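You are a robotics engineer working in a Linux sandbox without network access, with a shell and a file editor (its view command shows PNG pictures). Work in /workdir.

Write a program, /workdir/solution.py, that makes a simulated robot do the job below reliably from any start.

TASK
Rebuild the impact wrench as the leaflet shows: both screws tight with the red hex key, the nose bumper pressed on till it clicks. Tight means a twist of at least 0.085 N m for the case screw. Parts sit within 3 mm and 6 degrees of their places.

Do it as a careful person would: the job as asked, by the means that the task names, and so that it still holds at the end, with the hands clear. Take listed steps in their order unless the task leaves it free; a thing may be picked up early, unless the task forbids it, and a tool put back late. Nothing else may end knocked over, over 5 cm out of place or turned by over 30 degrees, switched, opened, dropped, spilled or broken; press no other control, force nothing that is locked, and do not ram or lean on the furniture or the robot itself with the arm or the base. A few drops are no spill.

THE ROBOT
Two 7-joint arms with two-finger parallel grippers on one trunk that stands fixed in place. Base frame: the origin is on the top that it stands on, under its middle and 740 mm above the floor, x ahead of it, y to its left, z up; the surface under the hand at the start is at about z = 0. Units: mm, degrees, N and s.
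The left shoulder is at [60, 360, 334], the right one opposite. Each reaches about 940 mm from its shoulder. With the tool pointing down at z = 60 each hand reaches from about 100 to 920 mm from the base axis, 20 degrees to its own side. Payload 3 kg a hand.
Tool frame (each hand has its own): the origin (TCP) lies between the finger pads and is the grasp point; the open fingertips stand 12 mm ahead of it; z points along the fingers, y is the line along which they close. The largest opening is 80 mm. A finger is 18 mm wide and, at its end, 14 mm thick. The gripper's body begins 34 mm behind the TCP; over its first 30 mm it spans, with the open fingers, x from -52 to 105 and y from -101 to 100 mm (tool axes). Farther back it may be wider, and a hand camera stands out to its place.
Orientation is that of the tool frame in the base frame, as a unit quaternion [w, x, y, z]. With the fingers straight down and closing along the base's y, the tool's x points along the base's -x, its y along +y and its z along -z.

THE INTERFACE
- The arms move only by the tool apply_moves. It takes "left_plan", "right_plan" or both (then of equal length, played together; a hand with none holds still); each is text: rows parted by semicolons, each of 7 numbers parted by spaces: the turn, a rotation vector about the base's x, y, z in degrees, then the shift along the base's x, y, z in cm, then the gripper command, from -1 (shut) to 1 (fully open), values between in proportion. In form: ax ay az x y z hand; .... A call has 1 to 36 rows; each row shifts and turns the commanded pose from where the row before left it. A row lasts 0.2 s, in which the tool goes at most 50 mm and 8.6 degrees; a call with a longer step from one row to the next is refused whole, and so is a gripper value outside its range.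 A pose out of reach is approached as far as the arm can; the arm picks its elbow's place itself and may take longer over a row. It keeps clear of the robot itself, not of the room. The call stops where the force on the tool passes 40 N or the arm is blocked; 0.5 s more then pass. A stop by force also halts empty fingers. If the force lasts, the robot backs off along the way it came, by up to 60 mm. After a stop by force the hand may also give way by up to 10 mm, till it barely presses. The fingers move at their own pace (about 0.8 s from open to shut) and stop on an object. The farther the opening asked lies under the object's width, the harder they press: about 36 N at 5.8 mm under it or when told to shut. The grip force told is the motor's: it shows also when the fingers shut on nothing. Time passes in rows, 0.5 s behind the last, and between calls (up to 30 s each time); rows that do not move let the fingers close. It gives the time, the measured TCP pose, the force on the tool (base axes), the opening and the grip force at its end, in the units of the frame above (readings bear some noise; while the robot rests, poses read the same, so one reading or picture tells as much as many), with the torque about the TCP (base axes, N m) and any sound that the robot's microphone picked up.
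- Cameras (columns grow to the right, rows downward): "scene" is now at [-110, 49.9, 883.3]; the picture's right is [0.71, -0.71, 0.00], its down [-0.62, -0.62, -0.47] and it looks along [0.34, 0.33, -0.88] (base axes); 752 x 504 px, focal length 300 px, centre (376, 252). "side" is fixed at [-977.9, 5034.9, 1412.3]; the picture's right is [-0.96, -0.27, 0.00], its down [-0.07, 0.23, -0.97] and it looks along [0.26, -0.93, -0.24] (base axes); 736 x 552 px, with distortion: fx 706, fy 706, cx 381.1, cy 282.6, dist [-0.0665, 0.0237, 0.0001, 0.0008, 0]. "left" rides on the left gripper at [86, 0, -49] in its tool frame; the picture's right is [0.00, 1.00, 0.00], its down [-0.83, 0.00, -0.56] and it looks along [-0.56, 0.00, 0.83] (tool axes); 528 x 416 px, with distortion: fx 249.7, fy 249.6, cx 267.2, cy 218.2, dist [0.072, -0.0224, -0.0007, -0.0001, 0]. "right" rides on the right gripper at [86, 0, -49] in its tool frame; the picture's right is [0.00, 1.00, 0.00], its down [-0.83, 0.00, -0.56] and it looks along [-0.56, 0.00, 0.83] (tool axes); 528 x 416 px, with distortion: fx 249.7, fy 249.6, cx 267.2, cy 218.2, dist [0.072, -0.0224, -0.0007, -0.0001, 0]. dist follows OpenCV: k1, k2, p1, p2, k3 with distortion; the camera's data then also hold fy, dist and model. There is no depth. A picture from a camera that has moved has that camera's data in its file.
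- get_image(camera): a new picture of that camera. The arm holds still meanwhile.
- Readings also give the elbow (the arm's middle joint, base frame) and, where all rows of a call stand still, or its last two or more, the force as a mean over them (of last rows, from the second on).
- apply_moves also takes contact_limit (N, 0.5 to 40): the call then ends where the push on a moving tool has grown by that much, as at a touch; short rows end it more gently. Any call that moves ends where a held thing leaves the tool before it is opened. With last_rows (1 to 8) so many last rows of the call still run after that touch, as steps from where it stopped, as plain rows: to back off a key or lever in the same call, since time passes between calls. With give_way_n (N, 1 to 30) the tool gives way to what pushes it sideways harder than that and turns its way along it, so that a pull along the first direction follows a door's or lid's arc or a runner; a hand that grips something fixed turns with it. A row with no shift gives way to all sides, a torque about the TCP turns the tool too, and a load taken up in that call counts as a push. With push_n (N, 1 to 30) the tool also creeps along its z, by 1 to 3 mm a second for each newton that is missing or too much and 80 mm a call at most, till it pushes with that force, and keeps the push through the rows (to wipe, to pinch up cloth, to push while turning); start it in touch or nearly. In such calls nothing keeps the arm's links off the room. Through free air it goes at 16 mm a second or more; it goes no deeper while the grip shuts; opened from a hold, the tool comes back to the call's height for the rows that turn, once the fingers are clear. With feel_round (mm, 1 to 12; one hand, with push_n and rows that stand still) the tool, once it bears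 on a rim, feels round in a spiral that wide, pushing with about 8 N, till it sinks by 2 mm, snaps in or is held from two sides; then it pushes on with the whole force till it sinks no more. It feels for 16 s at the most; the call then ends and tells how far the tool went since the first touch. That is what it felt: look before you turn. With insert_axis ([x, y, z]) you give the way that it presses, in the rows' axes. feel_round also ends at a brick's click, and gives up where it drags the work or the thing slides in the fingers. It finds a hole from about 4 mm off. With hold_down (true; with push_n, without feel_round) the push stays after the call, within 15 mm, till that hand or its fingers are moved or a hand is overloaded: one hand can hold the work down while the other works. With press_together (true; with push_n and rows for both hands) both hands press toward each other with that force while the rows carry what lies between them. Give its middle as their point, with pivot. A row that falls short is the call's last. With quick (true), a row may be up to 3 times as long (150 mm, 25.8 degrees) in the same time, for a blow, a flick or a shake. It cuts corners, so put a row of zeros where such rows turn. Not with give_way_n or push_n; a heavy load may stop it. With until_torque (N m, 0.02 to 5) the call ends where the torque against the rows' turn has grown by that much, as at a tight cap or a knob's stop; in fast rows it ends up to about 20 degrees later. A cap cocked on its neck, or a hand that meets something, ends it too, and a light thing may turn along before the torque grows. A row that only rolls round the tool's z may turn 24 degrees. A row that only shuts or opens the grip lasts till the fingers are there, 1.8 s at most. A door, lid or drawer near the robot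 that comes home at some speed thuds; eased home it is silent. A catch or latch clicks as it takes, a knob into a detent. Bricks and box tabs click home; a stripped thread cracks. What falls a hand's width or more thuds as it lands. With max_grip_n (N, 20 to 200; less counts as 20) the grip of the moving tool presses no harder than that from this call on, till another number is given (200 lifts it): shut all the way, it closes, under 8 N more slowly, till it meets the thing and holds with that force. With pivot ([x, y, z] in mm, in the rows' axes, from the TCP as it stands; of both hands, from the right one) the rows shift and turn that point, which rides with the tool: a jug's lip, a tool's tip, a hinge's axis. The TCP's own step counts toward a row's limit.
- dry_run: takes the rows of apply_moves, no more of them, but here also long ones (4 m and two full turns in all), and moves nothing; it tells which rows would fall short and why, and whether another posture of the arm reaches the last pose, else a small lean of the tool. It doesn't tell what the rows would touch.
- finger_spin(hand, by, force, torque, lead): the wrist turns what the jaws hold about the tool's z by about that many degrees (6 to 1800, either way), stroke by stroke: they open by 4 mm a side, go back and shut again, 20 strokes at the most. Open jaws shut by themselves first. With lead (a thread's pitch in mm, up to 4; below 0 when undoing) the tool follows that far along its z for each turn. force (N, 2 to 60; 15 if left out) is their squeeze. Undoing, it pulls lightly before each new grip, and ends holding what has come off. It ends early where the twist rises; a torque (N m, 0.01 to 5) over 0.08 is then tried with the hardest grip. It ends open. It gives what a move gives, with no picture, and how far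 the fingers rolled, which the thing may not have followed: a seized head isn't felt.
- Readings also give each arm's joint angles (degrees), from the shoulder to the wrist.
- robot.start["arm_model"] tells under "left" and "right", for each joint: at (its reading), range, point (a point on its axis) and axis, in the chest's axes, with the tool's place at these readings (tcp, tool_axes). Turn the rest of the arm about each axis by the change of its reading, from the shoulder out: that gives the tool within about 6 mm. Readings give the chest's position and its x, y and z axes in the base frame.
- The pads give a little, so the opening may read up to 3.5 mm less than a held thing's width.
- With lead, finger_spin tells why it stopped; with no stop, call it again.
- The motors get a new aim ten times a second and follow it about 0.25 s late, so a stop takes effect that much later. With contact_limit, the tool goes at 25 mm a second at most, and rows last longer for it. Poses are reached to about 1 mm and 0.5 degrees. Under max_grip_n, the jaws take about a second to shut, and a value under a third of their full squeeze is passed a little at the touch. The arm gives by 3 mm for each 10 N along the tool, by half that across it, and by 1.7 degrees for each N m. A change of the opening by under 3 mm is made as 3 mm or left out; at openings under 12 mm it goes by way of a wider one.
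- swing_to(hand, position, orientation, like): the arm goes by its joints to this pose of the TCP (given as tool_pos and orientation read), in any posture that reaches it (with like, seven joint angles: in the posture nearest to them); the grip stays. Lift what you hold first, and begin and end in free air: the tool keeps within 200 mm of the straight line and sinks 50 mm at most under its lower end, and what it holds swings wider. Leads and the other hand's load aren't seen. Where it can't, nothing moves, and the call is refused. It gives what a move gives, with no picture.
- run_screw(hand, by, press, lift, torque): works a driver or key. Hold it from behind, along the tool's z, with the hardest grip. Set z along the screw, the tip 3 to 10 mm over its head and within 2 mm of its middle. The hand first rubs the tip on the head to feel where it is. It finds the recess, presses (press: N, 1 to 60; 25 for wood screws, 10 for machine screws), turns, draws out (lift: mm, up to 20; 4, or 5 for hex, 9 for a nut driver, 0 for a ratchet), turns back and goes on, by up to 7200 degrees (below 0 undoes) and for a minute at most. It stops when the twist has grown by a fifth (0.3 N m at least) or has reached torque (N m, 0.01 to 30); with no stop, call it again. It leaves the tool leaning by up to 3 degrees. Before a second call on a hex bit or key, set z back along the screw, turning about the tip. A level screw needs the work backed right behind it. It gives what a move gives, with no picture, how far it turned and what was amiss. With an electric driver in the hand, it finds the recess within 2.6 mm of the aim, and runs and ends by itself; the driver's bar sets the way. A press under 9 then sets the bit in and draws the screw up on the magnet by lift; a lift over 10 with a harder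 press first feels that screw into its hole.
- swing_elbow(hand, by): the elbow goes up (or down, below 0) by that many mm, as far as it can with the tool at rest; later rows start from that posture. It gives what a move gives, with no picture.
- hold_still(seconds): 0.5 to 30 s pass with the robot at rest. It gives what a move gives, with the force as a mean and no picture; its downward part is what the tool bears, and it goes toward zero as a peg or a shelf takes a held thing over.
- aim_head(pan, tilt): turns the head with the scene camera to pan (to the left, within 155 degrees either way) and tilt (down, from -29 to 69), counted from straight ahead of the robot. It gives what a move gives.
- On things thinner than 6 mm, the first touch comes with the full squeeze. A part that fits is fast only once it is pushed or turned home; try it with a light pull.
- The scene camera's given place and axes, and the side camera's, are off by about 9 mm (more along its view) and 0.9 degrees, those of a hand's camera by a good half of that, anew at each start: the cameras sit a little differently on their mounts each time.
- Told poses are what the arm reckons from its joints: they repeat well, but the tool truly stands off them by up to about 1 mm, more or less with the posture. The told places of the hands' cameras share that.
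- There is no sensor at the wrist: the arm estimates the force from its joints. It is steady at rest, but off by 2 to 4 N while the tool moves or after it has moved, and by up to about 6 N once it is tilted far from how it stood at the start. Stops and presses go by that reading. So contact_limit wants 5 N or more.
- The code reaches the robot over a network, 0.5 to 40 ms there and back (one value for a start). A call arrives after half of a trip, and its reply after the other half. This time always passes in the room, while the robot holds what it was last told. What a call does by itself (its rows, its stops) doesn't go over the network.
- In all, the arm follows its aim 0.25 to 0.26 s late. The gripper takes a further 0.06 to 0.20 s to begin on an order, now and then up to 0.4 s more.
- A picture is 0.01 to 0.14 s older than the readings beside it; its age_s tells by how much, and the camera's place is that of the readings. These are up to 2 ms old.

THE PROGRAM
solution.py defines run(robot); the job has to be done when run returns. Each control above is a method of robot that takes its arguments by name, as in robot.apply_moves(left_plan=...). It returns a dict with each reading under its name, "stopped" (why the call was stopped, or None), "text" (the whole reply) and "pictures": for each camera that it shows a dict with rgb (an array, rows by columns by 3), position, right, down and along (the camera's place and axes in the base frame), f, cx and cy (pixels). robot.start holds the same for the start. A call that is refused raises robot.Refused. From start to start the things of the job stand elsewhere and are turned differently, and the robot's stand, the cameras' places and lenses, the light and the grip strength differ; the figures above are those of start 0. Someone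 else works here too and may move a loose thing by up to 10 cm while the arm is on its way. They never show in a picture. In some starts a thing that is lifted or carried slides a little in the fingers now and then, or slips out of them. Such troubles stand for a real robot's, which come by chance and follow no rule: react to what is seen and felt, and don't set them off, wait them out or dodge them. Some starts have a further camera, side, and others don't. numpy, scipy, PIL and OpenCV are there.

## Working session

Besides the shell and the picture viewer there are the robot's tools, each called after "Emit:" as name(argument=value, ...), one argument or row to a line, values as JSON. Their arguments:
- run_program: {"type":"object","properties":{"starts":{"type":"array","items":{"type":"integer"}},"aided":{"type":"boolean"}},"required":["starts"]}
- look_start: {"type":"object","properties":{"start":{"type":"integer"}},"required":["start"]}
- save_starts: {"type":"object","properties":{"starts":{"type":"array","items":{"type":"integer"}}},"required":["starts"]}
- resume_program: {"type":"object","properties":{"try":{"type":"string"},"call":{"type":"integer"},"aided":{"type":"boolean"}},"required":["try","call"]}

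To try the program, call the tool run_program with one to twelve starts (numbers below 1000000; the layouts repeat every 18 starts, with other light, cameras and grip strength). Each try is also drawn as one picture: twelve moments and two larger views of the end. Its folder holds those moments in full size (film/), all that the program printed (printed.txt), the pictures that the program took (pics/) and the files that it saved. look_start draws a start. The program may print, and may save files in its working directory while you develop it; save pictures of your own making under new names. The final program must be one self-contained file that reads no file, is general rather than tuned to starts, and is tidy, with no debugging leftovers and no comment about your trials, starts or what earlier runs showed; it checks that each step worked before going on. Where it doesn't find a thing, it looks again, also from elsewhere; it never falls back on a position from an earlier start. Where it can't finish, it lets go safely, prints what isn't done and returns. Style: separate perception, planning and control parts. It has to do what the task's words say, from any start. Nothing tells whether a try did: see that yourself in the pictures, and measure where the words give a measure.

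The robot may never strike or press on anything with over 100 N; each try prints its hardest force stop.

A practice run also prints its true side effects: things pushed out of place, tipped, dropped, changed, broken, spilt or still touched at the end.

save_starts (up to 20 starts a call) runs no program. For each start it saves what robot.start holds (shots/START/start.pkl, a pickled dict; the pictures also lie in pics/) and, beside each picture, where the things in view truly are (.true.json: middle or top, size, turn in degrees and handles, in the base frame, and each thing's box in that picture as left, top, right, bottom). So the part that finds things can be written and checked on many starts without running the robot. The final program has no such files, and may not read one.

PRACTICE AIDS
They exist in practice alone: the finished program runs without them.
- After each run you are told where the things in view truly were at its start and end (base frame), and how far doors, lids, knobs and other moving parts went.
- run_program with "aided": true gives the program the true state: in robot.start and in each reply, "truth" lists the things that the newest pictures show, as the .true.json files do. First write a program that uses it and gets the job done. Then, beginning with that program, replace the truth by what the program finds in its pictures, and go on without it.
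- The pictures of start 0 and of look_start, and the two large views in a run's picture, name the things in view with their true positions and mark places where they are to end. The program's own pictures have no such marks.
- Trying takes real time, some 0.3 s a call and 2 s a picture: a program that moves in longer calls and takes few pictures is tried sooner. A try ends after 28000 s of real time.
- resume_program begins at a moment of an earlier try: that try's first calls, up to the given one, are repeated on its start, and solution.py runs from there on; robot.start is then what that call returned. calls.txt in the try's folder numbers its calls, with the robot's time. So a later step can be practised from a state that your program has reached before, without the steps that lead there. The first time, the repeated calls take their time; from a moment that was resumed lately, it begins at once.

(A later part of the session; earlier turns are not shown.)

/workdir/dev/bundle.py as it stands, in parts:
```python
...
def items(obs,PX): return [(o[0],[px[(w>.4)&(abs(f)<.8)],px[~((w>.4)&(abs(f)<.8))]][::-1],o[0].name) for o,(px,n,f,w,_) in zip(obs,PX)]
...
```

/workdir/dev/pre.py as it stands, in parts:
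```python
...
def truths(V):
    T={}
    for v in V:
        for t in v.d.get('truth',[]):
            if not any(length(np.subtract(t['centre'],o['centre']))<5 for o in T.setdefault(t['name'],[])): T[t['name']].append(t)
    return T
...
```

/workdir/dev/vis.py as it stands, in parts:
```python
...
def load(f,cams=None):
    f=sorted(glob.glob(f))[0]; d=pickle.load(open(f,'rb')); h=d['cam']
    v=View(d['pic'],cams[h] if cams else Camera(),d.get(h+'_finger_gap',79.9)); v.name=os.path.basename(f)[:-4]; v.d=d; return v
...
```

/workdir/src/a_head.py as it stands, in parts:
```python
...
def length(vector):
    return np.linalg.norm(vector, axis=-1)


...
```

```bash
cd /workdir; cat src/f_work.py; cat dev/trace.py
```

```text
class Mover:
    """Moves the arms through the air, and takes things and puts them down."""

    def __init__(self, robot):
        self.link = Link(robot)
        self.hands = {side: Hand(self.link, side) for side in OTHER}
        self.bench = Bench()
        self.planner = Planner(self.hands, self.bench)
        self.eyes = Eyes(self.link, self.bench)

    def travel(self, hand, joints, tool=None):
        other = self.hands[OTHER[hand.side]]
        load = load_of(hand.load.kind, hand.load.grip) if hand.load else ()
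        room, body = self.bench.room(), other.planner.body(other.joints)
        way = (hand.planner.way(hand.joints, joints, [Bench.COVER, room], body, load, 120)
               or hand.planner.way(hand.joints, joints, [room], body, load))
        if way is None:
            raise Trouble(f"the {hand.side} arm has no free way")
        for stop in way[:-1]:
            hand.swing(stop)
        hand.swing(way[-1], tool)

    def park(self, hand, joints=ArmPlanner.PARKS[0]):
        if np.abs(hand.joints - joints).max() > 10:
            self.travel(hand, joints)

    def go(self, reach):
        self.park(self.hands[OTHER[reach.side]], reach.park)
        self.travel(self.hands[reach.side], reach.joints, reach.hover)

    def rise(self, hand, height):
        """Go up till the fingers, or what they hold, are at that height, or as far as the arm can."""
        lowest = hand.held_pose[2, 3] if hand.load else hand.pose[2, 3] - FINGERTIP
        targets = [raised(hand.pose, share * (height - lowest)) for share in (1, 0.7, 0.4)]
        if hand.load and hand.load.kind is KEY:
            targets.append(self.planner.outward(hand.side, hand.pose))
        for target in targets if height > lowest + 5 else []:
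            if hand.can_glide(target):
                hand.glide(target)
                return

    def grasp(self, thing, reach):
        """Try one grip. Whether the thing is now held; it is not if it was not where it was thought to be."""
        hand, kind, planned = self.hands[reach.side], thing.kind, thing.pose
        grip = inverse(planned) @ reach.tool
        self.go(reach)
        hand.set_fingers(kind.opening)
        for close in (False, True):
            if close:
                hand.glide(backed_off(thing.pose @ grip, kind.close_look))
            there = self.eyes.find(hand, thing, others=not close)
            tool = thing.pose @ grip
            if not there or self.planner.hand_cost([tool, backed_off(tool, 35)], kind.opening, self.bench.room(thing), 1.5) is None:
                self.rise(hand, 120)
                return False
        if not hand.can_glide(tool):
            self.rise(hand, 120)
            raise Trouble("the grip is out of reach")
        if not hand.glide(tool, step=5, contact_limit=8)["stopped"]:
            hand.settle(tool)
            hand.set_fingers(0)
            if -4.5 < hand.gap - kind.width < 2:
                self.bench.things.remove(thing)
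                hand.hold(thing)
                hand.glide(raised(hand.pose, kind.sunk + 5), step=10)
                self.rise(hand, 120)
                return True
            hand.set_fingers(kind.opening)
        hand.glide(backed_off(tool, kind.close_look))
        self.rise(hand, 120)
        raise Trouble(f"the fingers did not get round the {kind.name}")

    def take(self, thing, seat=None):
        """Take a thing, if need be after getting it, or what is in the way, to a free place. Gives the hand."""
        failed = []
        for _ in range(10):
            if thing not in self.bench.things:
                raise Gone(thing.kind, thing.pose)
            reach = self.planner.taking(thing, seat, failed)
            if reach is None:
                self.make_room(thing, failed, fetch=seat is not None)
                continue
            try:
                if self.grasp(thing, reach):
                    return self.hands[reach.side]
            except Trouble:
                failed.append(reach)
        raise Trouble(f"could not take the {thing.kind.name}")

    def make_room(self, thing, failed, fetch):
        if not (fetch and not thing.kind.level and self.planner.taking(thing, None, failed)):
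            thing = self.planner.blocker(thing, failed)
        if thing is None:
            raise Trouble("there is no room for the hand")
        self.set_down(self.take(thing))

    def bring(self, hand, seat):
        """Carry the held thing to above its seat. Gives the pose that it is to have there."""
        failed = []
        for _ in range(5):
            reach = self.planner.placing(hand.side, hand.load.thing, hand.load.grip, seat, failed)
            if reach is None:
                break
            try:
                self.go(reach)
                if hand.can_glide(reach.tool):
                    return reach.tool @ inverse(hand.load.grip)
            except Trouble:
                pass
            failed.append(reach)
        raise Trouble(f"could not bring the {hand.load.kind.name} to its place")

    def line_up(self, hand, seat, goal=None):
        """Hold the thing just over its seat, going by what the camera sees. Gives the tool's pose at the seat."""
        for _ in range(3):
            goal, grip = self.bring(hand, seat) if goal is None else goal, hand.load.grip
            target = self.eyes.aim(hand, goal, seat.landmark)
            if length(turn_between(grip, hand.load.grip)) < 5:
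                hand.glide(raised(target, seat.entry + 5), step=10)
                target = self.eyes.aim(hand, goal, seat.landmark)
            if length(turn_between(grip, hand.load.grip)) < 5:
                hand.glide(raised(target, seat.entry + 3))
                hand.settle(raised(target, seat.entry + 3))
                return target
            self.rise(hand, seat.pose[2, 3] + seat.top + 20)
            goal = None
        raise Trouble(f"the {hand.load.kind.name} keeps turning in the fingers")

    def insert(self, hand, seat):
        """Lower the held thing into its seat, slowly where it may touch. Gives its pose there."""
        for _ in range(3):
            target = self.line_up(hand, seat)
            stages = [raised(target, by) for by in (max(seat.entry - 4, 4), 4, -3)]
            hand.glide(*stages, step=(1.3, 2.5, 1.0), contact_limit=6)
            if hand.pose[2, 3] - target[2, 3] > 2:
                hand.play(np.zeros((3, 6)), push_n=10, feel_round=3, insert_axis=[0, 0, -1])
            if hand.pose[2, 3] - target[2, 3] < 4:
                return target @ inverse(hand.load.grip)
            hand.glide(raised(target, seat.entry + 5), step=10)
            self.rise(hand, seat.pose[2, 3] + seat.top + 10)
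        raise Trouble(f"the {hand.load.kind.name} does not go in")

    def let_go(self, hand, where):
        """Open the fingers and lift them clear. Gives the thing that they held."""
        thing, hand.load = hand.load.thing, None
        thing.pose = where
        hand.set_fingers(thing.kind.release)
        hand.glide(raised(hand.pose, 15), step=8)
        self.rise(hand, max(125, self.bench.height_at(where) + 25, where[2, 3] + thing.kind.height + 25))
        return thing

    def put(self, hand, seat):
        """Leave the held thing loose at a place on the bench or in its holder."""
        thing = self.let_go(hand, self.insert(hand, seat))
        self.bench.things.append(thing)
        if not self.eyes.find(hand, thing):
            raise Gone(thing.kind, thing.pose)

    def set_down(self, hand):
        for seat in self.planner.free_places(hand.side, hand.load.thing):
            if self.planner.placing(hand.side, hand.load.thing, hand.load.grip, seat, first=True):
                return self.put(hand, seat)
        raise Trouble(f"there is no free place for the {hand.load.kind.name}")

    def lay_down(self, hand):
        """Lower the held thing, however it lies in the fingers, till it meets a free place of the bench."""
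        kind = hand.load.kind
        for seat in self.planner.free_places(hand.side, hand.load.thing):
            reach = self.planner.hovering(hand.side, raised(seat.pose, kind.height + 40))
            if reach:
                self.go(reach)
                hand.glide(raised(reach.tool, FINGERTIP - reach.tool[2, 3]), step=3, contact_limit=6)
                self.let_go(hand, seat.pose)
                raise Gone(kind, seat.pose)

    def put_back(self):
        """Leave what the hands hold where it was taken from, or else on the bench."""
        for hand in self.hands.values():
            try:
                if hand.load:
                    self.put(hand, home_of(hand.load.thing))
            except Trouble:
                if hand.load:
                    self.lay_down(hand)


class Worker(Mover):
    """Does the steps of the job."""

    SPOTS = [("left", 400, 400), ("left", 390, 100), ("left", 190, -60), ("left", 270, -330),
             ("right", 400, -280), ("right", 380, -20), ("right", 180, 150), ("right", 280, 400)]
    TWIST = 0.15

    def views_of(self, spots, slant=0):
        """Pictures of places on the bench, from high above."""
        views = []
        for side, x, y in spots:
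            hand, reach = self.hands[side], self.planner.looking(side, (x, y, 0), 340, slant)
            if reach:
                self.go(reach)
                if hand.gap < 70:
                    hand.set_fingers(80)
                views.append(self.eyes.look(hand))
        return views

    def calibrate(self, hand):
        """Picture the plate from three sides, turning only the last joint, to true the hand's camera."""
        for height in (110, 135):
            reach = self.planner.hovering(hand.side, raised(self.bench.plate, height))
            if reach:
                self.park(self.hands[OTHER[hand.side]], reach.park)
                views = []
                for roll in sorted((-160, -45, 75), reverse=hand.joints[6] > -45):
                    self.travel(hand, np.r_[reach.joints[:6], roll])
                    views.append(self.eyes.look(hand))
                if self.eyes.true_camera(views):
                    return
        raise Trouble(f"the {hand.side} camera does not show the motor's plate well")

    def survey(self):
        """Learn how the cameras sit and where all things are."""
        views = self.views_of(self.SPOTS)
        for camera in self.eyes.cameras.values():
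            self.eyes.place_camera([view for view in views if view.source is camera])
        if not self.eyes.find_fixtures(views):
            views += self.views_of(self.SPOTS, slant=20)
            if not self.eyes.find_fixtures(views):
                raise Trouble("the jig, the rack or the leaflet is not to be seen")
        for side in ("right", "left"):
            self.calibrate(self.hands[side])
        self.eyes.take_stock(views)
        self.search()
        for washer in self.bench.loose(WASHER):
            self.bench.fixtures[STAND] = standing((*washer.pose[:2, 3], 0), yaw_of(self.bench.fixtures[RACK]))

    def search(self, place=None):
        """Look for the parts that are missing: round the place where one was last, then all over the bench."""
        rounds = [(self.SPOTS, 0), (self.SPOTS, 20)]
        if place is not None:
            x, y = place[:2, 3]
            rounds.insert(0, ([("left" if y > 0 else "right", x, y)], 0))
        for spots, slant in rounds:
            if self.bench.missing():
                self.eyes.take_stock(self.views_of(spots, slant))

    def fetch(self, kind, seat):
        """Take a part of a kind for a seat. Gives the hand."""
        if not self.bench.loose(kind):
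            self.search()
        if not self.bench.loose(kind):
            raise Trouble(f"the {kind.name} is not to be seen")
        return self.take(min(self.bench.loose(kind), key=lambda thing: apart(thing.pose, seat.pose)), seat)

    def confirm(self, hand, kind, where):
        """Look, from several sides if need be, whether a part sits at a pose. If so, it counts as fitted."""
        seen = self.eyes.seated(hand, kind, where)
        for bearing in (90, 210):
            reach = seen is None and self.planner.looking(hand.side, where[:3, 3], kind.height + 190, 30,
                                                          yaw_of(hand.pose) + bearing + np.array([0, -30, 30]))
            if reach:
                self.go(reach)
                seen = self.eyes.seated(hand, kind, where)
        if seen is not None:
            self.bench.things.append(Thing(kind, seen, fitted=True))
        return seen is not None

    def leave_seated(self, hand, seat, where):
        """Let go of a part in its seat, and make sure that it sits there."""
        kind = self.let_go(hand, where).kind
        if not self.confirm(hand, kind, raised(where, -seat.drop)):
            raise Gone(kind, where)

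    def fit(self, kind, seat):
        """Put a part in its seat, unless it has got there by itself."""
        seat = self.bench.resolve(seat)
        near = self.hands["left" if seat.pose[1, 3] > 0 else "right"]
        if not (kind in self.bench.missing() and self.confirm(near, kind, raised(seat.pose, -seat.drop))):
            hand = self.fetch(kind, seat)
            self.leave_seated(hand, seat, self.insert(hand, seat))

    def tighten(self, seat):
        """Turn a screw in with the key till the twist rises with the head down on the case."""
        seat = self.bench.resolve(seat)
        hand = next((hand for hand in self.hands.values() if hand.load), None)
        if not (hand and self.planner.placing(hand.side, hand.load.thing, hand.load.grip, seat, first=True)):
            self.put_back()
            hand = self.fetch(KEY, seat)
        goal = None
        for _ in range(12):
            self.line_up(hand, seat, goal)
            reply = hand.call("run_screw", hand=hand.side, by=4000, press=10, lift=5, torque=self.TWIST)
            depth = seat.pose[2, 3] - hand.held_pose[2, 3]
            hand.glide(backed_off(hand.pose, max(depth, 0) + 8), step=4)
            if "twist" in (reply["stopped"] or "") and depth > 6:
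                return self.rise(hand, 190)
            goal = standing(seat.pose[:3, 3], yaw_of(hand.held_pose))
        self.rise(hand, 190)
        raise Trouble("a screw does not come tight")

    def press_bumper(self):
        """Press the bumper over the nose, harder each time, till it clicks."""
        seat = self.bench.resolve(NOSE)
        hand = self.fetch(BUMPER, seat)
        for limit in (6, 34, 38):
            target = self.line_up(hand, seat)
            self.link.sounds.clear()
            hand.glide(raised(target, -3 - limit / 3), step=1.2, contact_limit=limit)
            for force in (16, 22, 29):
                if not self.link.clicked:
                    hand.play(np.zeros((8, 6)), push_n=force)
            if self.link.clicked:
                return self.leave_seated(hand, seat, target @ inverse(hand.load.grip))
            hand.glide(raised(target, seat.top + 10), step=10)
        raise Trouble("the nose bumper does not click on")

    def persist(self, step):
        """Do a step. After a mishap, put things in order and do it again."""
        mishap = None
        for _ in range(6):
            try:
                if isinstance(mishap, Gone):
                    for hand in self.hands.values():
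                        self.rise(hand, 130)
                    self.search(mishap.place)
                elif mishap:
                    self.put_back()
                return step()
            except (Gone, Trouble) as error:
                mishap = error
        raise Trouble(str(mishap))

    def withdraw(self):
        """Let go of what is still held, and take both arms out of the way."""
        for move in (self.put_back, *(partial(self.park, hand) for hand in self.hands.values())):
            try:
                move()
            except (Gone, Trouble) as error:
                print(f"While leaving: {error}")

    def steps(self):
        """The job, as words and what does them."""
        return [("find the parts", self.survey),
                *((f"fit a {kind.name}", partial(self.fit, kind, seat)) for kind, seat in ASSEMBLY),
                *(("tighten a case screw", partial(self.tighten, seat)) for seat in SCREW_HEADS),
                ("put the key back", self.put_back),
                ("press the nose bumper on", self.press_bumper)]


def run(robot):
    worker = Worker(robot)
    steps = worker.steps()
    try:
        while steps:
            worker.persist(steps[0][1])
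            steps.pop(0)
    except Trouble as trouble:
        print(f"Stopped because {trouble}. Not done: {'; '.join(words for words, _ in steps)}.")
    worker.withdraw()

# ---- development only: logging
import pickle,time,functools
np.set_printoptions(precision=1,suppress=True,linewidth=170)
LOG=open('log.txt','w'); STATE=dict(n=0,tag='',depth=0,t=0)
def log(*a): print('%6.1f'%STATE['t'],'  '*STATE['depth'],*a,file=LOG,flush=True)
def brief(x):
    if isinstance(x,np.ndarray) and x.shape==(4,4): return '<%.1f %.1f %.1f y%.1f t%.1f>'%(*x[:3,3],yaw_of(x),min(tilt_of(x),180-tilt_of(x)))
    if isinstance(x,Thing): return x.kind.name.split()[-1]+brief(x.pose)
    if isinstance(x,Kind): return x.name
    if isinstance(x,Hand): return x.side
    if isinstance(x,Reach): return 'Reach(%s %s hover%.0f c%.0f q%s)'%(x.side,brief(x.tool),length(x.hover[:3,3]-x.tool[:3,3]),x.cost,x.joints.round())
    if isinstance(x,Seat): return 'seat'+brief(x.pose)
    if isinstance(x,Shape): return 'shape'
    if isinstance(x,dict): return 'reply'
    if isinstance(x,(list,tuple)): return '['+' '.join(map(brief,x))+']'
    if isinstance(x,float): return '%.2f'%x
    return str(x)[:90]
def traced(cls,*names):
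    for name in names:
        def wrap(f,name=name):
            def g(self,*a,**k):
                log('>',name,*map(brief,a)); STATE['depth']+=1; old=STATE['tag']; STATE['tag']=name+''.join('_'+x.kind.name.split()[-1] for x in [(y.load and y.load.thing) if isinstance(y,Hand) else y for y in a] if isinstance(x,Thing))[:12]
                try: r=f(self,*a,**k)
                except Exception as e: log('!!',name,repr(e)); raise
                finally: STATE['depth']-=1; STATE['tag']=old
                if r is not None: log('<',name,brief(r))
                return r
            return g
        if hasattr(cls,name): setattr(cls,name,wrap(getattr(cls,name)))
_call=Link.call
def call(self,name,**k):
    STATE['n']+=1
    try: r=_call(self,name,**k)
    except Exception as e: log('#%d'%STATE['n'],name,'REFUSED',str(e)[:300]); raise
    R=self.readings; STATE['t']=R['time']
    side=k.get('hand') or ('left' if 'left_plan' in k else 'right' if 'right_plan' in k else None)
    if name=='get_image':
        d={a:b for a,b in R.items() if a not in('pictures',)}; d['pic']=r['pictures'][k['camera']]; d['cam']=k['camera']; d.update(STATE.get('extra',lambda:{})())
        pickle.dump(d,open('%04d_%s.pkl'%(STATE['n'],STATE['tag']),'wb'))
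    elif name=='dry_run':
        if 'short' in r['text']: log('#%d dry'%STATE['n'],r['text'][:260].replace('\n',' | '))
    elif side:
        rest=[l for l in r['text'].split('\n') if not l.startswith(('chest','head','left_','right_','time','left m','right m','left j','right j'))]
        w,x,y,z=R[side+'_orientation']; T=pose(R[side+'_tool_pos'],Rotation.from_quat([x,y,z,w]).as_rotvec(degrees=True))
        log('#%d'%STATE['n'],name[:5],side[0],brief(T),'F',np.array(R[side+'_contact_force']),'gap',R[side+'_finger_gap'],{a:b for a,b in k.items() if a not in('hand','left_plan','right_plan','position','orientation','like','insert_axis')} or '',
            'dq%.0f'%np.abs(np.array(k['like'])-R[side+'_joint angles']).max() if 'like' in k else '',' | '.join(rest).replace('the force on the tool changed by as much as was asked','TOUCH').split('; the commanded pose')[0][:500])
    return r
Link.call=call
traced(Mover,'take','grasp','make_room','set_down','bring','insert','let_go','put','lay_down')
traced(Worker,'fit','tighten','survey','calibrate','search','press_bumper')
traced(Eyes,'find','aim','seated')
KINDS={k.name:k for k in COUNTS}
def truth_of(kind,where):
    T=[t for t in STATE['link'].readings.get('truth',[]) if t['name']==kind.name]
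    if not T: return ''
    c=moved(where,(0,0,kind.height/2)); t=min(T,key=lambda t:length(c-t['centre']))
    return 'err%s yaw%.0f tilt%.0f'%(c-t['centre'],wrapped(yaw_of(where)-t['yaw'],180)*bool(kind.period),t['tilt'])
def wrapf(name,after):
    f=globals()[name]
    def g(*a,**k):
        r=f(*a,**k); after(r,*a,**k); return r
    globals()[name]=g
def wrapm(cls,name,after):
    f=getattr(cls,name)
    def g(*a,**k):
        r=f(*a,**k); after(r,*a,**k); return r
    setattr(cls,name,g)
NAMES={k.shape:k for k in COUNTS}
def _m(r,view,shape,guess,*a,**k):
    if not STATE.get('quiet'): log('measure',NAMES[shape].name if shape in NAMES else 'fixture','m%.2f'%r[1],np.roll(way_between(guess,r[0]),3),truth_of(NAMES[shape],r[0]) if shape in NAMES else brief(r[0]))
wrapf('measure',_m)
wrapm(Eyes,'correct_grip',lambda f,e,view,hand:log('grip m%.2f'%f.match,f.values,truth_of(hand.load.kind,view.tool@inverse(hand.load.grip))))
wrapm(Eyes,'true_camera',lambda r,e,views:log('camera',r,views[0].source.offset,brief(e.bench.plate)))
_stock=Eyes.take_stock
def stock(self,*a):
    old=list(self.bench.things); STATE['quiet']=True; _stock(self,*a); STATE['quiet']=False
    for t in old:
        if t not in self.bench.things: log('STOCK -',brief(t))
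    for t in self.bench.things:
        if t not in old: log('STOCK +',brief(t),truth_of(t.kind,t.pose) if old else '')
Eyes.take_stock=stock
_init=Worker.__init__
def init(w,robot):
    _init(w,robot); STATE['link']=w.link; STATE['w']=w
    STATE['extra']=lambda:dict(things=[(t.kind.name,t.pose.copy(),t.fitted) for t in w.bench.things],held={s:(h.load.kind.name,h.load.grip.copy(),h.load.thing.pose.copy()) for s,h in w.hands.items() if h.load},
        fixtures={n:w.bench.fixtures[globals()[n]] for n in ('JIG','RACK','LEAFLET','STAND') if globals()[n] in w.bench.fixtures},cams={s:(c.offset.copy(),c.wood) for s,c in w.eyes.cameras.items()})
Worker.__init__=init
for _c in (Trouble,Gone):
    def _i(self,*a,_o=_c.__init__): _o(self,*a); print('t%.0f #%d'%(STATE['t'],STATE['n']),type(self).__name__,self)
    _c.__init__=_i

def true_thing(kind,where):
    T=[t for t in STATE['link'].readings.get('truth',[]) if t['name']==kind.name]
    c=moved(where,(0,0,kind.height/2))
    return min(T,key=lambda t:length(c-t['centre'])) if T else None
def _lined(target,w,hand,seat):
    kind=hand.load.kind; t=true_thing(kind,hand.held_pose); v=STATE.get('view'); y0=STATE.get('y0')
    if t and seat.landmark and y0 is not None:
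        err=moved(v.tool@inverse(hand.load.grip),(0,0,kind.height/2))-t['centre']; goal=target@inverse(hand.load.grip)
        spots=[np.array((285,y0,0))+d for d in ([PIN_RADIUS*heading(a) for a in PIN_BEARINGS] if kind is GEAR else [(0,41,0),(0,-41,0)] if kind in(SCREW,KEY) else [(0,0,0)])]
        miss=min(((goal[:3,3]-err-s)[:2] for s in spots),key=length); R=target[:2,:2]
        log('MISS',kind.name.split()[-1],hand.side[0],'%.2f'%length(miss),'tool %.2f %.2f'%tuple(R.T@miss),'grip %.2f %.2f'%tuple(R.T@-err[:2]),'tilt %.1f'%t['tilt'])
wrapm(Mover,'line_up',_lined)
def _looked(v,e,hand):
    STATE['view']=v
    for t in STATE['link'].readings.get('truth',[]):
        if t['name']=='thrust washer' and 'y0' not in STATE: STATE['y0']=round((t['centre'][1]+125)/50)*50
wrapm(Eyes,'look',_looked)
```

```bash
cd /workdir; cat dev/t32.py; cat dev/pre.py; cat dev/vis.py dev/vis2.py; cat dev/t30.py; cat dev/lg.sh; ls runs | tail -20; du -sh runs; df -h /workdir | tail -1
```

```text
exec(open('/workdir/dev/pre.py').read())
import collections
D=collections.defaultdict(list)
for r in sorted(sum((glob.glob('/workdir/runs/%s*'%a) for a in sys.argv[1:]),[])):
    last=None
    for f in sorted(glob.glob(r+'/*aim*.pkl')):
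        v,E,H=scene(f)
        if H.load is None: continue
        if last is None or not np.allclose(last.thing.pose,H.load.thing.pose): last=H.load
        H.load=last; k=last.kind; fit=E.correct_grip(v,H); new=H.load is not last; last=H.load
        b=v.tool@inverse(last.grip); c=moved(b,(0,0,k.height/2)); T=[t for t in v.d['truth'] if t['name']==k.name]
        if not T: continue
        t=min(T,key=lambda t:length(c-t['centre'])); e=standing((0,0,0),-yaw_of(v.tool))[:3,:3]@(c-t['centre']); dt=tilt_of(b)-t['tilt']
        D[k.name].append((*fit.values[[0,2,4]],*e,dt,fit.match))
        if new or length(e)>2.6: print(r[-2:],v.name[:4],k.name[-6:],'NEW' if new else '',fit.values.round(1),'m%.2f'%fit.match,'err',e.round(1),'dt%.0f'%dt)
for k,a in D.items(): a=np.array(a); print(k[-8:],len(a),'mean',a.mean(0).round(1),'sd',a.std(0).round(1))
for f in ('src/a_head.py','src/b_shapes.py','src/b_parts.py','src/c_vision.py','src/c_eyes.py','src/d_plan.py','dev/vis.py'): exec(open('/workdir/'+f).read())
KINDS={k.name:k for k in COUNTS}
def tpose(t): return standing((*t['centre'][:2],t['foot_top_z'][0]),t['yaw'] if KINDS[t['name']].period else 0)
def truths(V):
    T={}
    for v in V:
        for t in v.d.get('truth',[]):
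            if not any(length(np.subtract(t['centre'],o['centre']))<5 for o in T.setdefault(t['name'],[])): T[t['name']].append(t)
    return T
exec(open('/workdir/dev/vis2.py').read())
import pickle,glob,json,time,os,sys
def load(f,cams=None):
    f=sorted(glob.glob(f))[0]; d=pickle.load(open(f,'rb')); h=d['cam']
    v=View(d['pic'],cams[h] if cams else Camera(),d.get(h+'_finger_gap',79.9)); v.name=os.path.basename(f)[:-4]; v.d=d; return v
def overlay(items,out='/workdir/m.png',sc=4,cols=3,pad=12,cell=None):
    """items: (view, [pixel arrays], label)"""
    ims=[]
    for v,pxs,label in items:
        P=np.concatenate(pxs) if len(pxs) and sum(map(len,pxs)) else np.array([[0,0],v.size-1.])
        lo=np.clip(P.min(0)-pad,0,v.size-20).astype(int); hi=np.clip(P.max(0)+pad,lo+20,v.size).astype(int)
        k=sc if cell is None else cell/max(hi-lo)
        im=v.rgb[lo[1]:hi[1],lo[0]:hi[0],::-1]; im=(255*(im/255)**0.75).astype(np.uint8)
        im=cv2.resize(im,None,fx=k,fy=k,interpolation=cv2.INTER_CUBIC)
        for j,px in enumerate(pxs):
            for p in (px-lo+0.5)*k-0.5: cv2.circle(im,tuple(int(c) for c in np.round(p*8)),8,[(0,0,255),(0,255,0),(255,255,0),(255,0,255)][j%4],-1,cv2.LINE_AA,3)
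        if v.size[0]==528: im=np.ascontiguousarray(im[::-1,::-1])
        cv2.putText(im,label,(3,14),0,.45,(0,255,255)); ims.append(im)
    H=max(i.shape[0] for i in ims);W=max(i.shape[1] for i in ims); cols=min(cols,len(ims))
    M=np.zeros((H*((len(ims)+cols-1)//cols),W*cols,3),np.uint8)
    for k,i in enumerate(ims): M[(k//cols)*H:(k//cols)*H+i.shape[0],(k%cols)*W:(k%cols)*W+i.shape[1]]=i
    cv2.imwrite(out,M)
def drawn(v,shape,where,screens=()):
    pts,px,n=Sighting(v,shape,lambda x:inverse(v.camera)@where,v.screens[:1]+list(screens)).edges([]); o,w=nearest_edges(v,px,n,1.5); g=(w>.4)&(abs(o)<.8); return [px[~g],px[g]]
np.set_printoptions(precision=2,suppress=True,linewidth=170)
RUNS=sorted(glob.glob('/workdir/runs/021_*'))+['/workdir/runs/022_start28']+sorted(glob.glob('/workdir/runs/024_*'))
def scene(f):
    """view, eyes with bench as logged"""
    E=Eyes(None,Bench()); v=load(f,E.cameras); d=v.d
    for s,(o,w) in d['cams'].items(): E.cameras[s].offset=o; E.cameras[s].wood=w
    E.bench.fixtures={globals()[n]:p for n,p in d['fixtures'].items()}; E.bench.things=[Thing(KINDS[n],p,f) for n,p,f in d['things']]
    class H: side=d['cam']; load=None; gap=v.gap; pose=v.tool
    if H.side in d['held']: n,g,p=d['held'][H.side]; H.load=Load(Thing(KINDS[n],p),inverse(g))
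    E.look=lambda h:v
    return v,E,H
def full(v): return np.array([[12,12],[515,403.]])
ST0=pickle.load(open(sorted(glob.glob('/workdir/shots/*/start.pkl'))[0],'rb'))
class FH:
    def __init__(s,side,q): s.side=side; s.kinematics=Kinematics(ST0['arm_model'][side],ST0['chest position']); s.planner=ArmPlanner(s.kinematics); s.joints=np.array(q,float)
def planner_at(f):
    v,E,H=scene(f); return Planner({s:FH(s,v.d[s+'_joint angles']) for s in OTHER},E.bench),E.bench,v,H
exec(open('/workdir/dev/pre.py').read())
P,B,v,H=planner_at(sorted(glob.glob('/workdir/runs/028_start45/0*pkl'))[-1]); key=B.loose(KEY)[0]; room=B.room(key); print(key.pose[:3,3])
print(P.hands['right'].kinematics.range.T)
for turn in (0,180,90,270):
  tool=grip_pose(key,turn,0,0); print('turn',turn,'handcost',P.hand_cost([tool],KEY.opening,room,3))
  for side in OTHER:
    h=P.hands[side]; K=h.kinematics
    for up in (0,45,62):
        Q=K.postures(raised(tool,up),1.0)
        if not len(Q): print(side,up,'none'); continue
        res=[]
        for park in ArmPlanner.PARKS:
            g=h.planner.clearance(Q,room,P.hands[OTHER[side]].planner.body(park),with_hand=False); res.append(g.max())
        i=np.minimum(g,3*K.margin(Q)).argmax(); print(side,up,len(Q),'gap',np.round(res),'margin %.0f'%K.margin(Q).max(),Q[i].round(),'%.0f'%g[i])
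#!/bin/bash
# lg.sh run t0 t1 [width]
grep -v -e '> park' -e swing -e '> aim' -e '< aim' -e '> find' -e '< find' -e '< take' -e '< grasp' -e '> bring' -e '< bring' -e '> insert' -e '< insert' -e 'let_go' -e '> seated' -e '< seated' -e '> take' /workdir/runs/$1*/log.txt | awk -v a=${2:-0} -v b=${3:-99999} '$1>=a && $1<=b' | sed -e "s/'contact_limit'/cl/; s/  */ /g; s/'push_n'/push/; s/'feel_round'/feel/; s/the [a-z]* tool went since the first touch/went/; s/stopped in row [0-9]* ([a-z]* hand)//; s/apply //; s/measure /M /; s/\.0\b//g; s/\. / /g" | cut -c1-${4:-170}
023_start29
023_start30
023_start33
024_start29
024_start30
024_start31
024_start32
024_start33
024_start34
024_start35
025_start30
026_start36
027_start37
027_start38
028_start41
028_start44
028_start45
028_start46
028_start49
028_start51
2.3G	runs
/dev/vda        252G  3.9G   78G   5% /
```

View /workdir/start0/pics/000_scene.png

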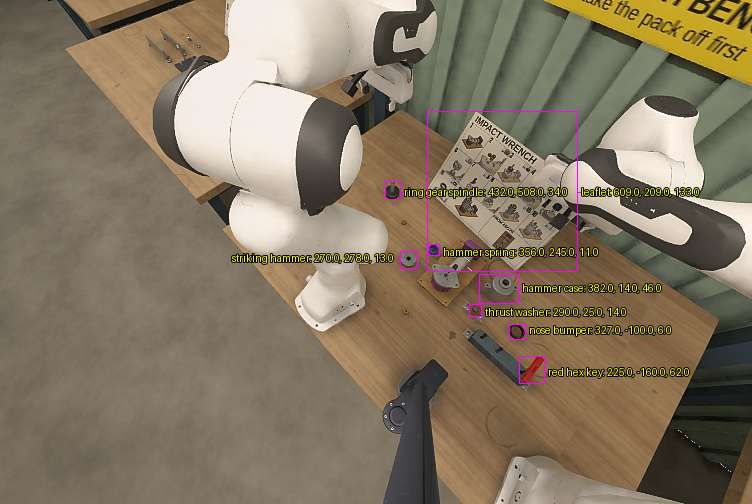

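```bash
cd /workdir; time python3 dev/t32.py 026 027 028 2>&1 | tail -70
```

```text
36 0283  anvil  [ 0.6 -0.  -0.4 -0.  -1.2  0. ] m0.45 err [2.4 0.2 1. ] dt-1
38 0411 washer NEW [-0.2 -0.1  2.2 -0.2 49.8  0. ] m0.73 err [-0.6  0.1 -1.9] dt50
38 0418 washer NEW [-0.1 -0.1 -2.2  0.  47.9  0. ] m0.63 err [-0.2  0.4 -1.1] dt55
38 0601 ex key  [-0.2 -0.3 -0.5 -0.2  0.8 -0.1] m0.54 err [ 2.5  0.  -2. ] dt-1
38 0603 ex key  [-0.1 -0.2 -0.8 -0.2  1.1 -0.4] m0.55 err [ 2.6  0.6 -1.2] dt0
38 0607 ex key  [-0.2 -0.2 -0.8 -0.   1.4 -0.3] m0.61 err [ 2.4  0.4 -1.9] dt-2
38 0609 ex key  [-0.2 -0.3 -0.7 -0.1  1.3 -0.4] m0.59 err [ 2.5 -0.3 -2.1] dt-2
38 0614 ex key  [-0.3 -0.2 -0.8  0.   1.1 -0.4] m0.62 err [ 2.  -0.3 -1.8] dt-1
38 0616 ex key  [-0.2 -0.2 -0.9 -0.   1.1 -0.4] m0.55 err [ 2.3 -0.1 -2.4] dt0
38 0620 ex key  [-0.2 -0.2 -1.  -0.   1.5 -0.3] m0.63 err [ 2.9  0.1 -1.5] dt-2
38 0622 ex key  [-0.4 -0.3 -0.8 -0.1  1.4 -0.4] m0.58 err [ 2.5  0.1 -2.5] dt-3
38 0627 ex key  [-0.3 -0.2 -1.2 -0.3  1.5 -0.6] m0.62 err [ 2.8 -0.2 -2.5] dt-2
38 0629 ex key  [-0.1 -0.2 -1.2 -0.3  1.2 -0.4] m0.52 err [ 2.8  0.3 -2.5] dt1
38 0638 ex key  [-0.3 -0.1 -1.2 -0.   1.4 -0.3] m0.56 err [ 3.2  0.7 -2. ] dt1
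38 0640 ex key  [-0.5 -0.2 -1.  -0.1  1.1 -0.7] m0.64 err [ 3.6  0.4 -2.6] dt1
45 0209 hammer NEW [ 0.1  0.3 -1.2  0.1  0.  -0.4] m0.56 err [1.9 0.2 0.9] dt0
45 0293  anvil  [-0.2 -0.1 -1.3 -0.  -0.1  0. ] m0.35 err [5.1 0.2 0.8] dt0
45 0295  anvil  [ 0.4 -0.1 -1.9  0.2 -1.  -0. ] m0.42 err [ 4.  -0.2  1.4] dt-1
46 0220 hammer NEW [-0.9 -0.1  3.1  0.2  0.1 -0.3] m0.53 err [-0.9  0.2 -0.6] dt2
net gear 61 mean [-0.   0.   0.   0.2  0.   0.2  0.   0.5] sd [0.  0.5 0.  0.5 0.5 0.5 0.4 0.1]
 spindle 16 mean [ 0.1  0.3  0.2  0.1 -0.1  0.2  0.2  0.7] sd [0.3 0.3 0.4 0.4 0.7 0.5 0.3 0. ]
ing seat 16 mean [-0.1  0.2  0.   0.1 -0.  -0.1  0.   0.7] sd [0.2 0.5 0.1 0.5 0.5 0.5 0.3 0.1]
r spring 16 mean [ 0.2 -0.1 -0.1 -0.2 -0.1 -0.9  0.1  0.4] sd [0.2 0.3 0.1 0.5 0.4 0.5 0.3 0. ]
g hammer 30 mean [-0.2  0.6 -0.  -0.1 -0.1  0.1  0.8  0.5] sd [0.3 0.7 0.2 0.9 0.4 0.7 1.1 0.1]
ve anvil 14 mean [-0.1 -0.6 -0.7  0.8  0.2  0.6  0.1  0.5] sd [0.4 0.5 0.3 1.8 0.4 0.4 0.6 0.1]
mer case 16 mean [-0.   0.1 -0.1  0.1  0.1  0.1  0.2  0.7] sd [0.3 0.3 0.2 0.5 0.3 0.4 0.1 0. ]
t washer 20 mean [-0.1 -0.1  4.9  0.4  0.  -0.6 21.5  0.7] sd [ 0.2  1.  14.6  0.7  0.3  0.9 26.4  0.1]
se screw 20 mean [-0.1  0.3 -0.4  0.3 -0.1  0.3 -0.1  0.7] sd [0.1 0.3 0.2 0.7 0.6 0.3 0.6 0.1]
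 hex key 22 mean [-0.  -0.5  0.6  1.8  0.2 -1.6 -0.4  0.6] sd [0.3 0.5 0.8 1.1 0.3 0.7 1.3 0. ]
e bumper 2 mean [ 0.2  0.1 -0.1  0.3  0.4 -0.5  0.2  0.5] sd [0.  0.  0.  0.3 0.1 0.3 0.  0. ]
real	0m27.021s
user	0m26.700s
sys	0m0.251s
```

```bash
cd /workdir; cat > dev/t33.py <<'E'
exec(open('/workdir/dev/pre.py').read())
import collections
D=collections.defaultdict(list)
for r in sorted(sum((glob.glob('/workdir/runs/%s*'%a) for a in sys.argv[1:]),[])):
    fs=sorted(glob.glob(r+'/*find*.pkl'))
    if not fs: continue
    d=pickle.load(open(fs[0],'rb')); V=[load(f) for f in sorted(glob.glob(r+'/*survey*.pkl'))]; T=truths(V)
    for n,p,f in d['things']:
        if n in T:
            e=min((p[:2,3]-t['centre'][:2] for t in T[n]),key=length); D[n].append(length(e))
for k,a in D.items(): a=np.array(a); print(k,len(a),np.sort(a).round(1)[[len(a)//2,-3,-2,-1]])
E
python3 dev/t33.py 024 025 026 027 028; grep -h "Reach(" runs/02[4-8]*/log.txt | grep "> grasp" | grep -v " t0.0> hover" | cut -c1-150
```

```text
planet gear 48 [0.7 2.3 2.3 2.6]
ring gear spindle 16 [1.1 2.1 2.3 2.4]
spring seat 16 [1.  1.7 2.3 3.2]
hammer spring 16 [1.1 1.9 1.9 2.4]
striking hammer 16 [1.  1.9 2.  2.7]
square drive anvil 16 [0.7 2.2 2.6 2.8]
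thrust washer 16 [0.8 1.6 1.8 1.9]
hammer case 16 [0.9 2.2 2.2 2.3]
case screw 32 [0.4 2.  2.3 2.5]
red hex key 16 [1.  2.6 3.9 4.1]
nose bumper 16 [0.8 1.6 1.7 2.7]
 154.5      > grasp spindle<233.0 499.0 0.0 y-0.0 t0.0> Reach(left <234.9 500.6 50.6 y40.0 t24.0> hover84 c75 q[-46. -11.   8. 165.   2.  50.  -1.])
 196.8      > grasp seat<540.0 426.0 0.0 y-0.0 t0.0> Reach(left <537.2 429.4 19.6 y-50.0 t8.0> hover114 c71 q[ -7.   8.  -3. 145.  18.  25. -76.])
  65.5      > grasp gear<371.0 -75.0 0.0 y-0.0 t0.0> Reach(right <371.0 -79.2 14.6 y90.0 t8.0> hover119 c93 q[ 23.  -1.  18. 157.  20.  19. -67.])
 401.0      > grasp screw<225.0 -335.0 4.0 y-0.0 t0.0> Reach(left <228.3 -329.3 81.4 y-120.0 t20.0> hover65 c77 q[ 50.  36.  25. 105.   1.  29. -52.])
 140.7      > grasp seat<205.0 315.0 0.0 y-0.0 t0.0> Reach(right <209.4 315.0 19.6 y180.0 t8.0> hover114 c86 q[  60.   42.   18.   90.   -5.   53. -10
  36.0      > grasp gear<527.0 -54.0 0.0 y-0.0 t0.0> Reach(right <522.8 -53.3 14.6 y-10.0 t8.0> hover118 c96 q[ 36.  16.  -1. 133. -12.  26.  56.])
 374.7      > grasp screw<225.0 -335.0 4.0 y-0.0 t0.0> Reach(left <228.3 -329.3 81.4 y-120.0 t20.0> hover65 c77 q[ 50.  36.  25. 105.   1.  28. -52.])
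 136.6      > grasp seat<84.0 -43.0 0.0 y-0.0 t0.0> Reach(right <91.1 -43.0 20.9 y180.0 t20.0> hover114 c115 q[  79.   -9.   -7.  164.   32.   35. -13
 381.0      > grasp screw<225.0 -335.0 4.0 y-0.0 t0.0> Reach(left <228.3 -329.3 81.4 y-120.0 t20.0> hover65 c77 q[ 50.  36.  25. 105.   1.  29. -52.])
 377.7      > grasp screw<225.0 -335.0 4.0 y-0.0 t0.0> Reach(left <228.3 -329.3 81.4 y-120.0 t20.0> hover65 c77 q[ 50.  36.  25. 105.   1.  28. -52.])
 255.2      > grasp seat<289.8 497.6 -0.0 y0.0 t0.0> Reach(left <294.7 499.4 21.1 y20.0 t24.0> hover114 c74 q[-11.  -2. -17. 155.  -5.  51.  -4.])
 412.7      > grasp anvil<140.8 465.9 -0.0 y94.3 t0.0> Reach(left <145.9 471.0 29.0 y-135.7 t35.0> hover106 c154 q[  24.  -53.  -88.  164.  -50.   81.
 464.6      > grasp spring<101.4 217.1 -0.0 y0.0 t0.0> Reach(right <103.4 213.7 21.1 y120.0 t8.0> hover112 c50 q[ 74.  18.  10. 130.   4.  26. -40.])
 131.1      > grasp gear<348.1 -262.6 -0.0 y0.0 t0.0> Reach(left <341.7 -260.3 15.9 y-20.0 t20.0> hover118 c123 q[ 98.  34. -29. 114.  -1.  24.  56.])
 189.2      > grasp gear<345.3 -263.6 0.0 y-10.2 t0.0> Reach(left <339.0 -261.3 15.9 y-20.2 t20.0> hover118 c116 q[ 99.  34. -29. 114.  -1.  24.  56.]
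 286.2      > grasp spring<171.1 252.9 -0.0 y0.0 t0.0> Reach(right <173.7 249.9 21.1 y130.0 t8.0> hover112 c71 q[ 70.  25.   8. 118.   6.  33. -58.])
 488.5      > grasp screw<227.0 -334.0 4.0 y0.0 t0.0> Reach(left <230.3 -328.2 81.4 y-120.0 t20.0> hover65 c77 q[ 49.  36.  26. 105.   1.  29. -52.])
 121.9      > grasp gear<493.4 119.8 -0.0 y0.0 t0.0> Reach(right <498.0 120.6 16.1 y10.0 t24.0> hover118 c105 q[39. 53.  4. 66. 10. 82. 29.])
 156.5      > grasp spindle<149.2 -250.2 -0.0 y0.0 t0.0> Reach(left <151.3 -246.6 49.8 y-120.0 t14.0> hover84 c84 q[ 67.  23.  13. 125.  11.  23. -52.
 159.9      > grasp spindle<148.5 -250.9 0.0 y0.0 t0.0> Reach(left <151.2 -247.7 49.8 y-130.0 t14.0> hover84 c86 q[ 61.  24.  18. 123.   9.  26. -61.]
 453.3      > grasp anvil<155.9 281.7 0.0 y173.5 t0.0> Reach(right <160.8 276.4 29.0 y133.5 t35.0> hover106 c111 q[  78.   27.   -5.  119.   68.   35.
 601.3      > grasp screw<224.1 -333.5 4.0 y0.0 t0.0> Reach(left <227.4 -327.7 81.4 y-120.0 t20.0> hover65 c77 q[ 50.  36.  25. 105.   1.  28. -52.])
 477.9      > grasp screw<225.1 -335.4 4.0 y0.0 t0.0> Reach(left <228.4 -329.7 81.4 y-120.0 t20.0> hover65 c77 q[ 50.  36.  25. 105.   1.  29. -52.])
  75.0      > grasp gear<525.5 -51.9 -0.0 y-0.0 t0.0> Reach(left <520.2 -50.9 15.3 y-10.0 t14.0> hover119 c86 q[ 51.  22.  -8. 126. -14.  21.  47.])
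 434.7      > grasp screw<225.3 -334.2 4.0 y0.0 t0.0> Reach(left <228.6 -328.5 81.4 y-120.0 t20.0> hover65 c77 q[ 50.  36.  25. 105.   1.  28. -52.])
```

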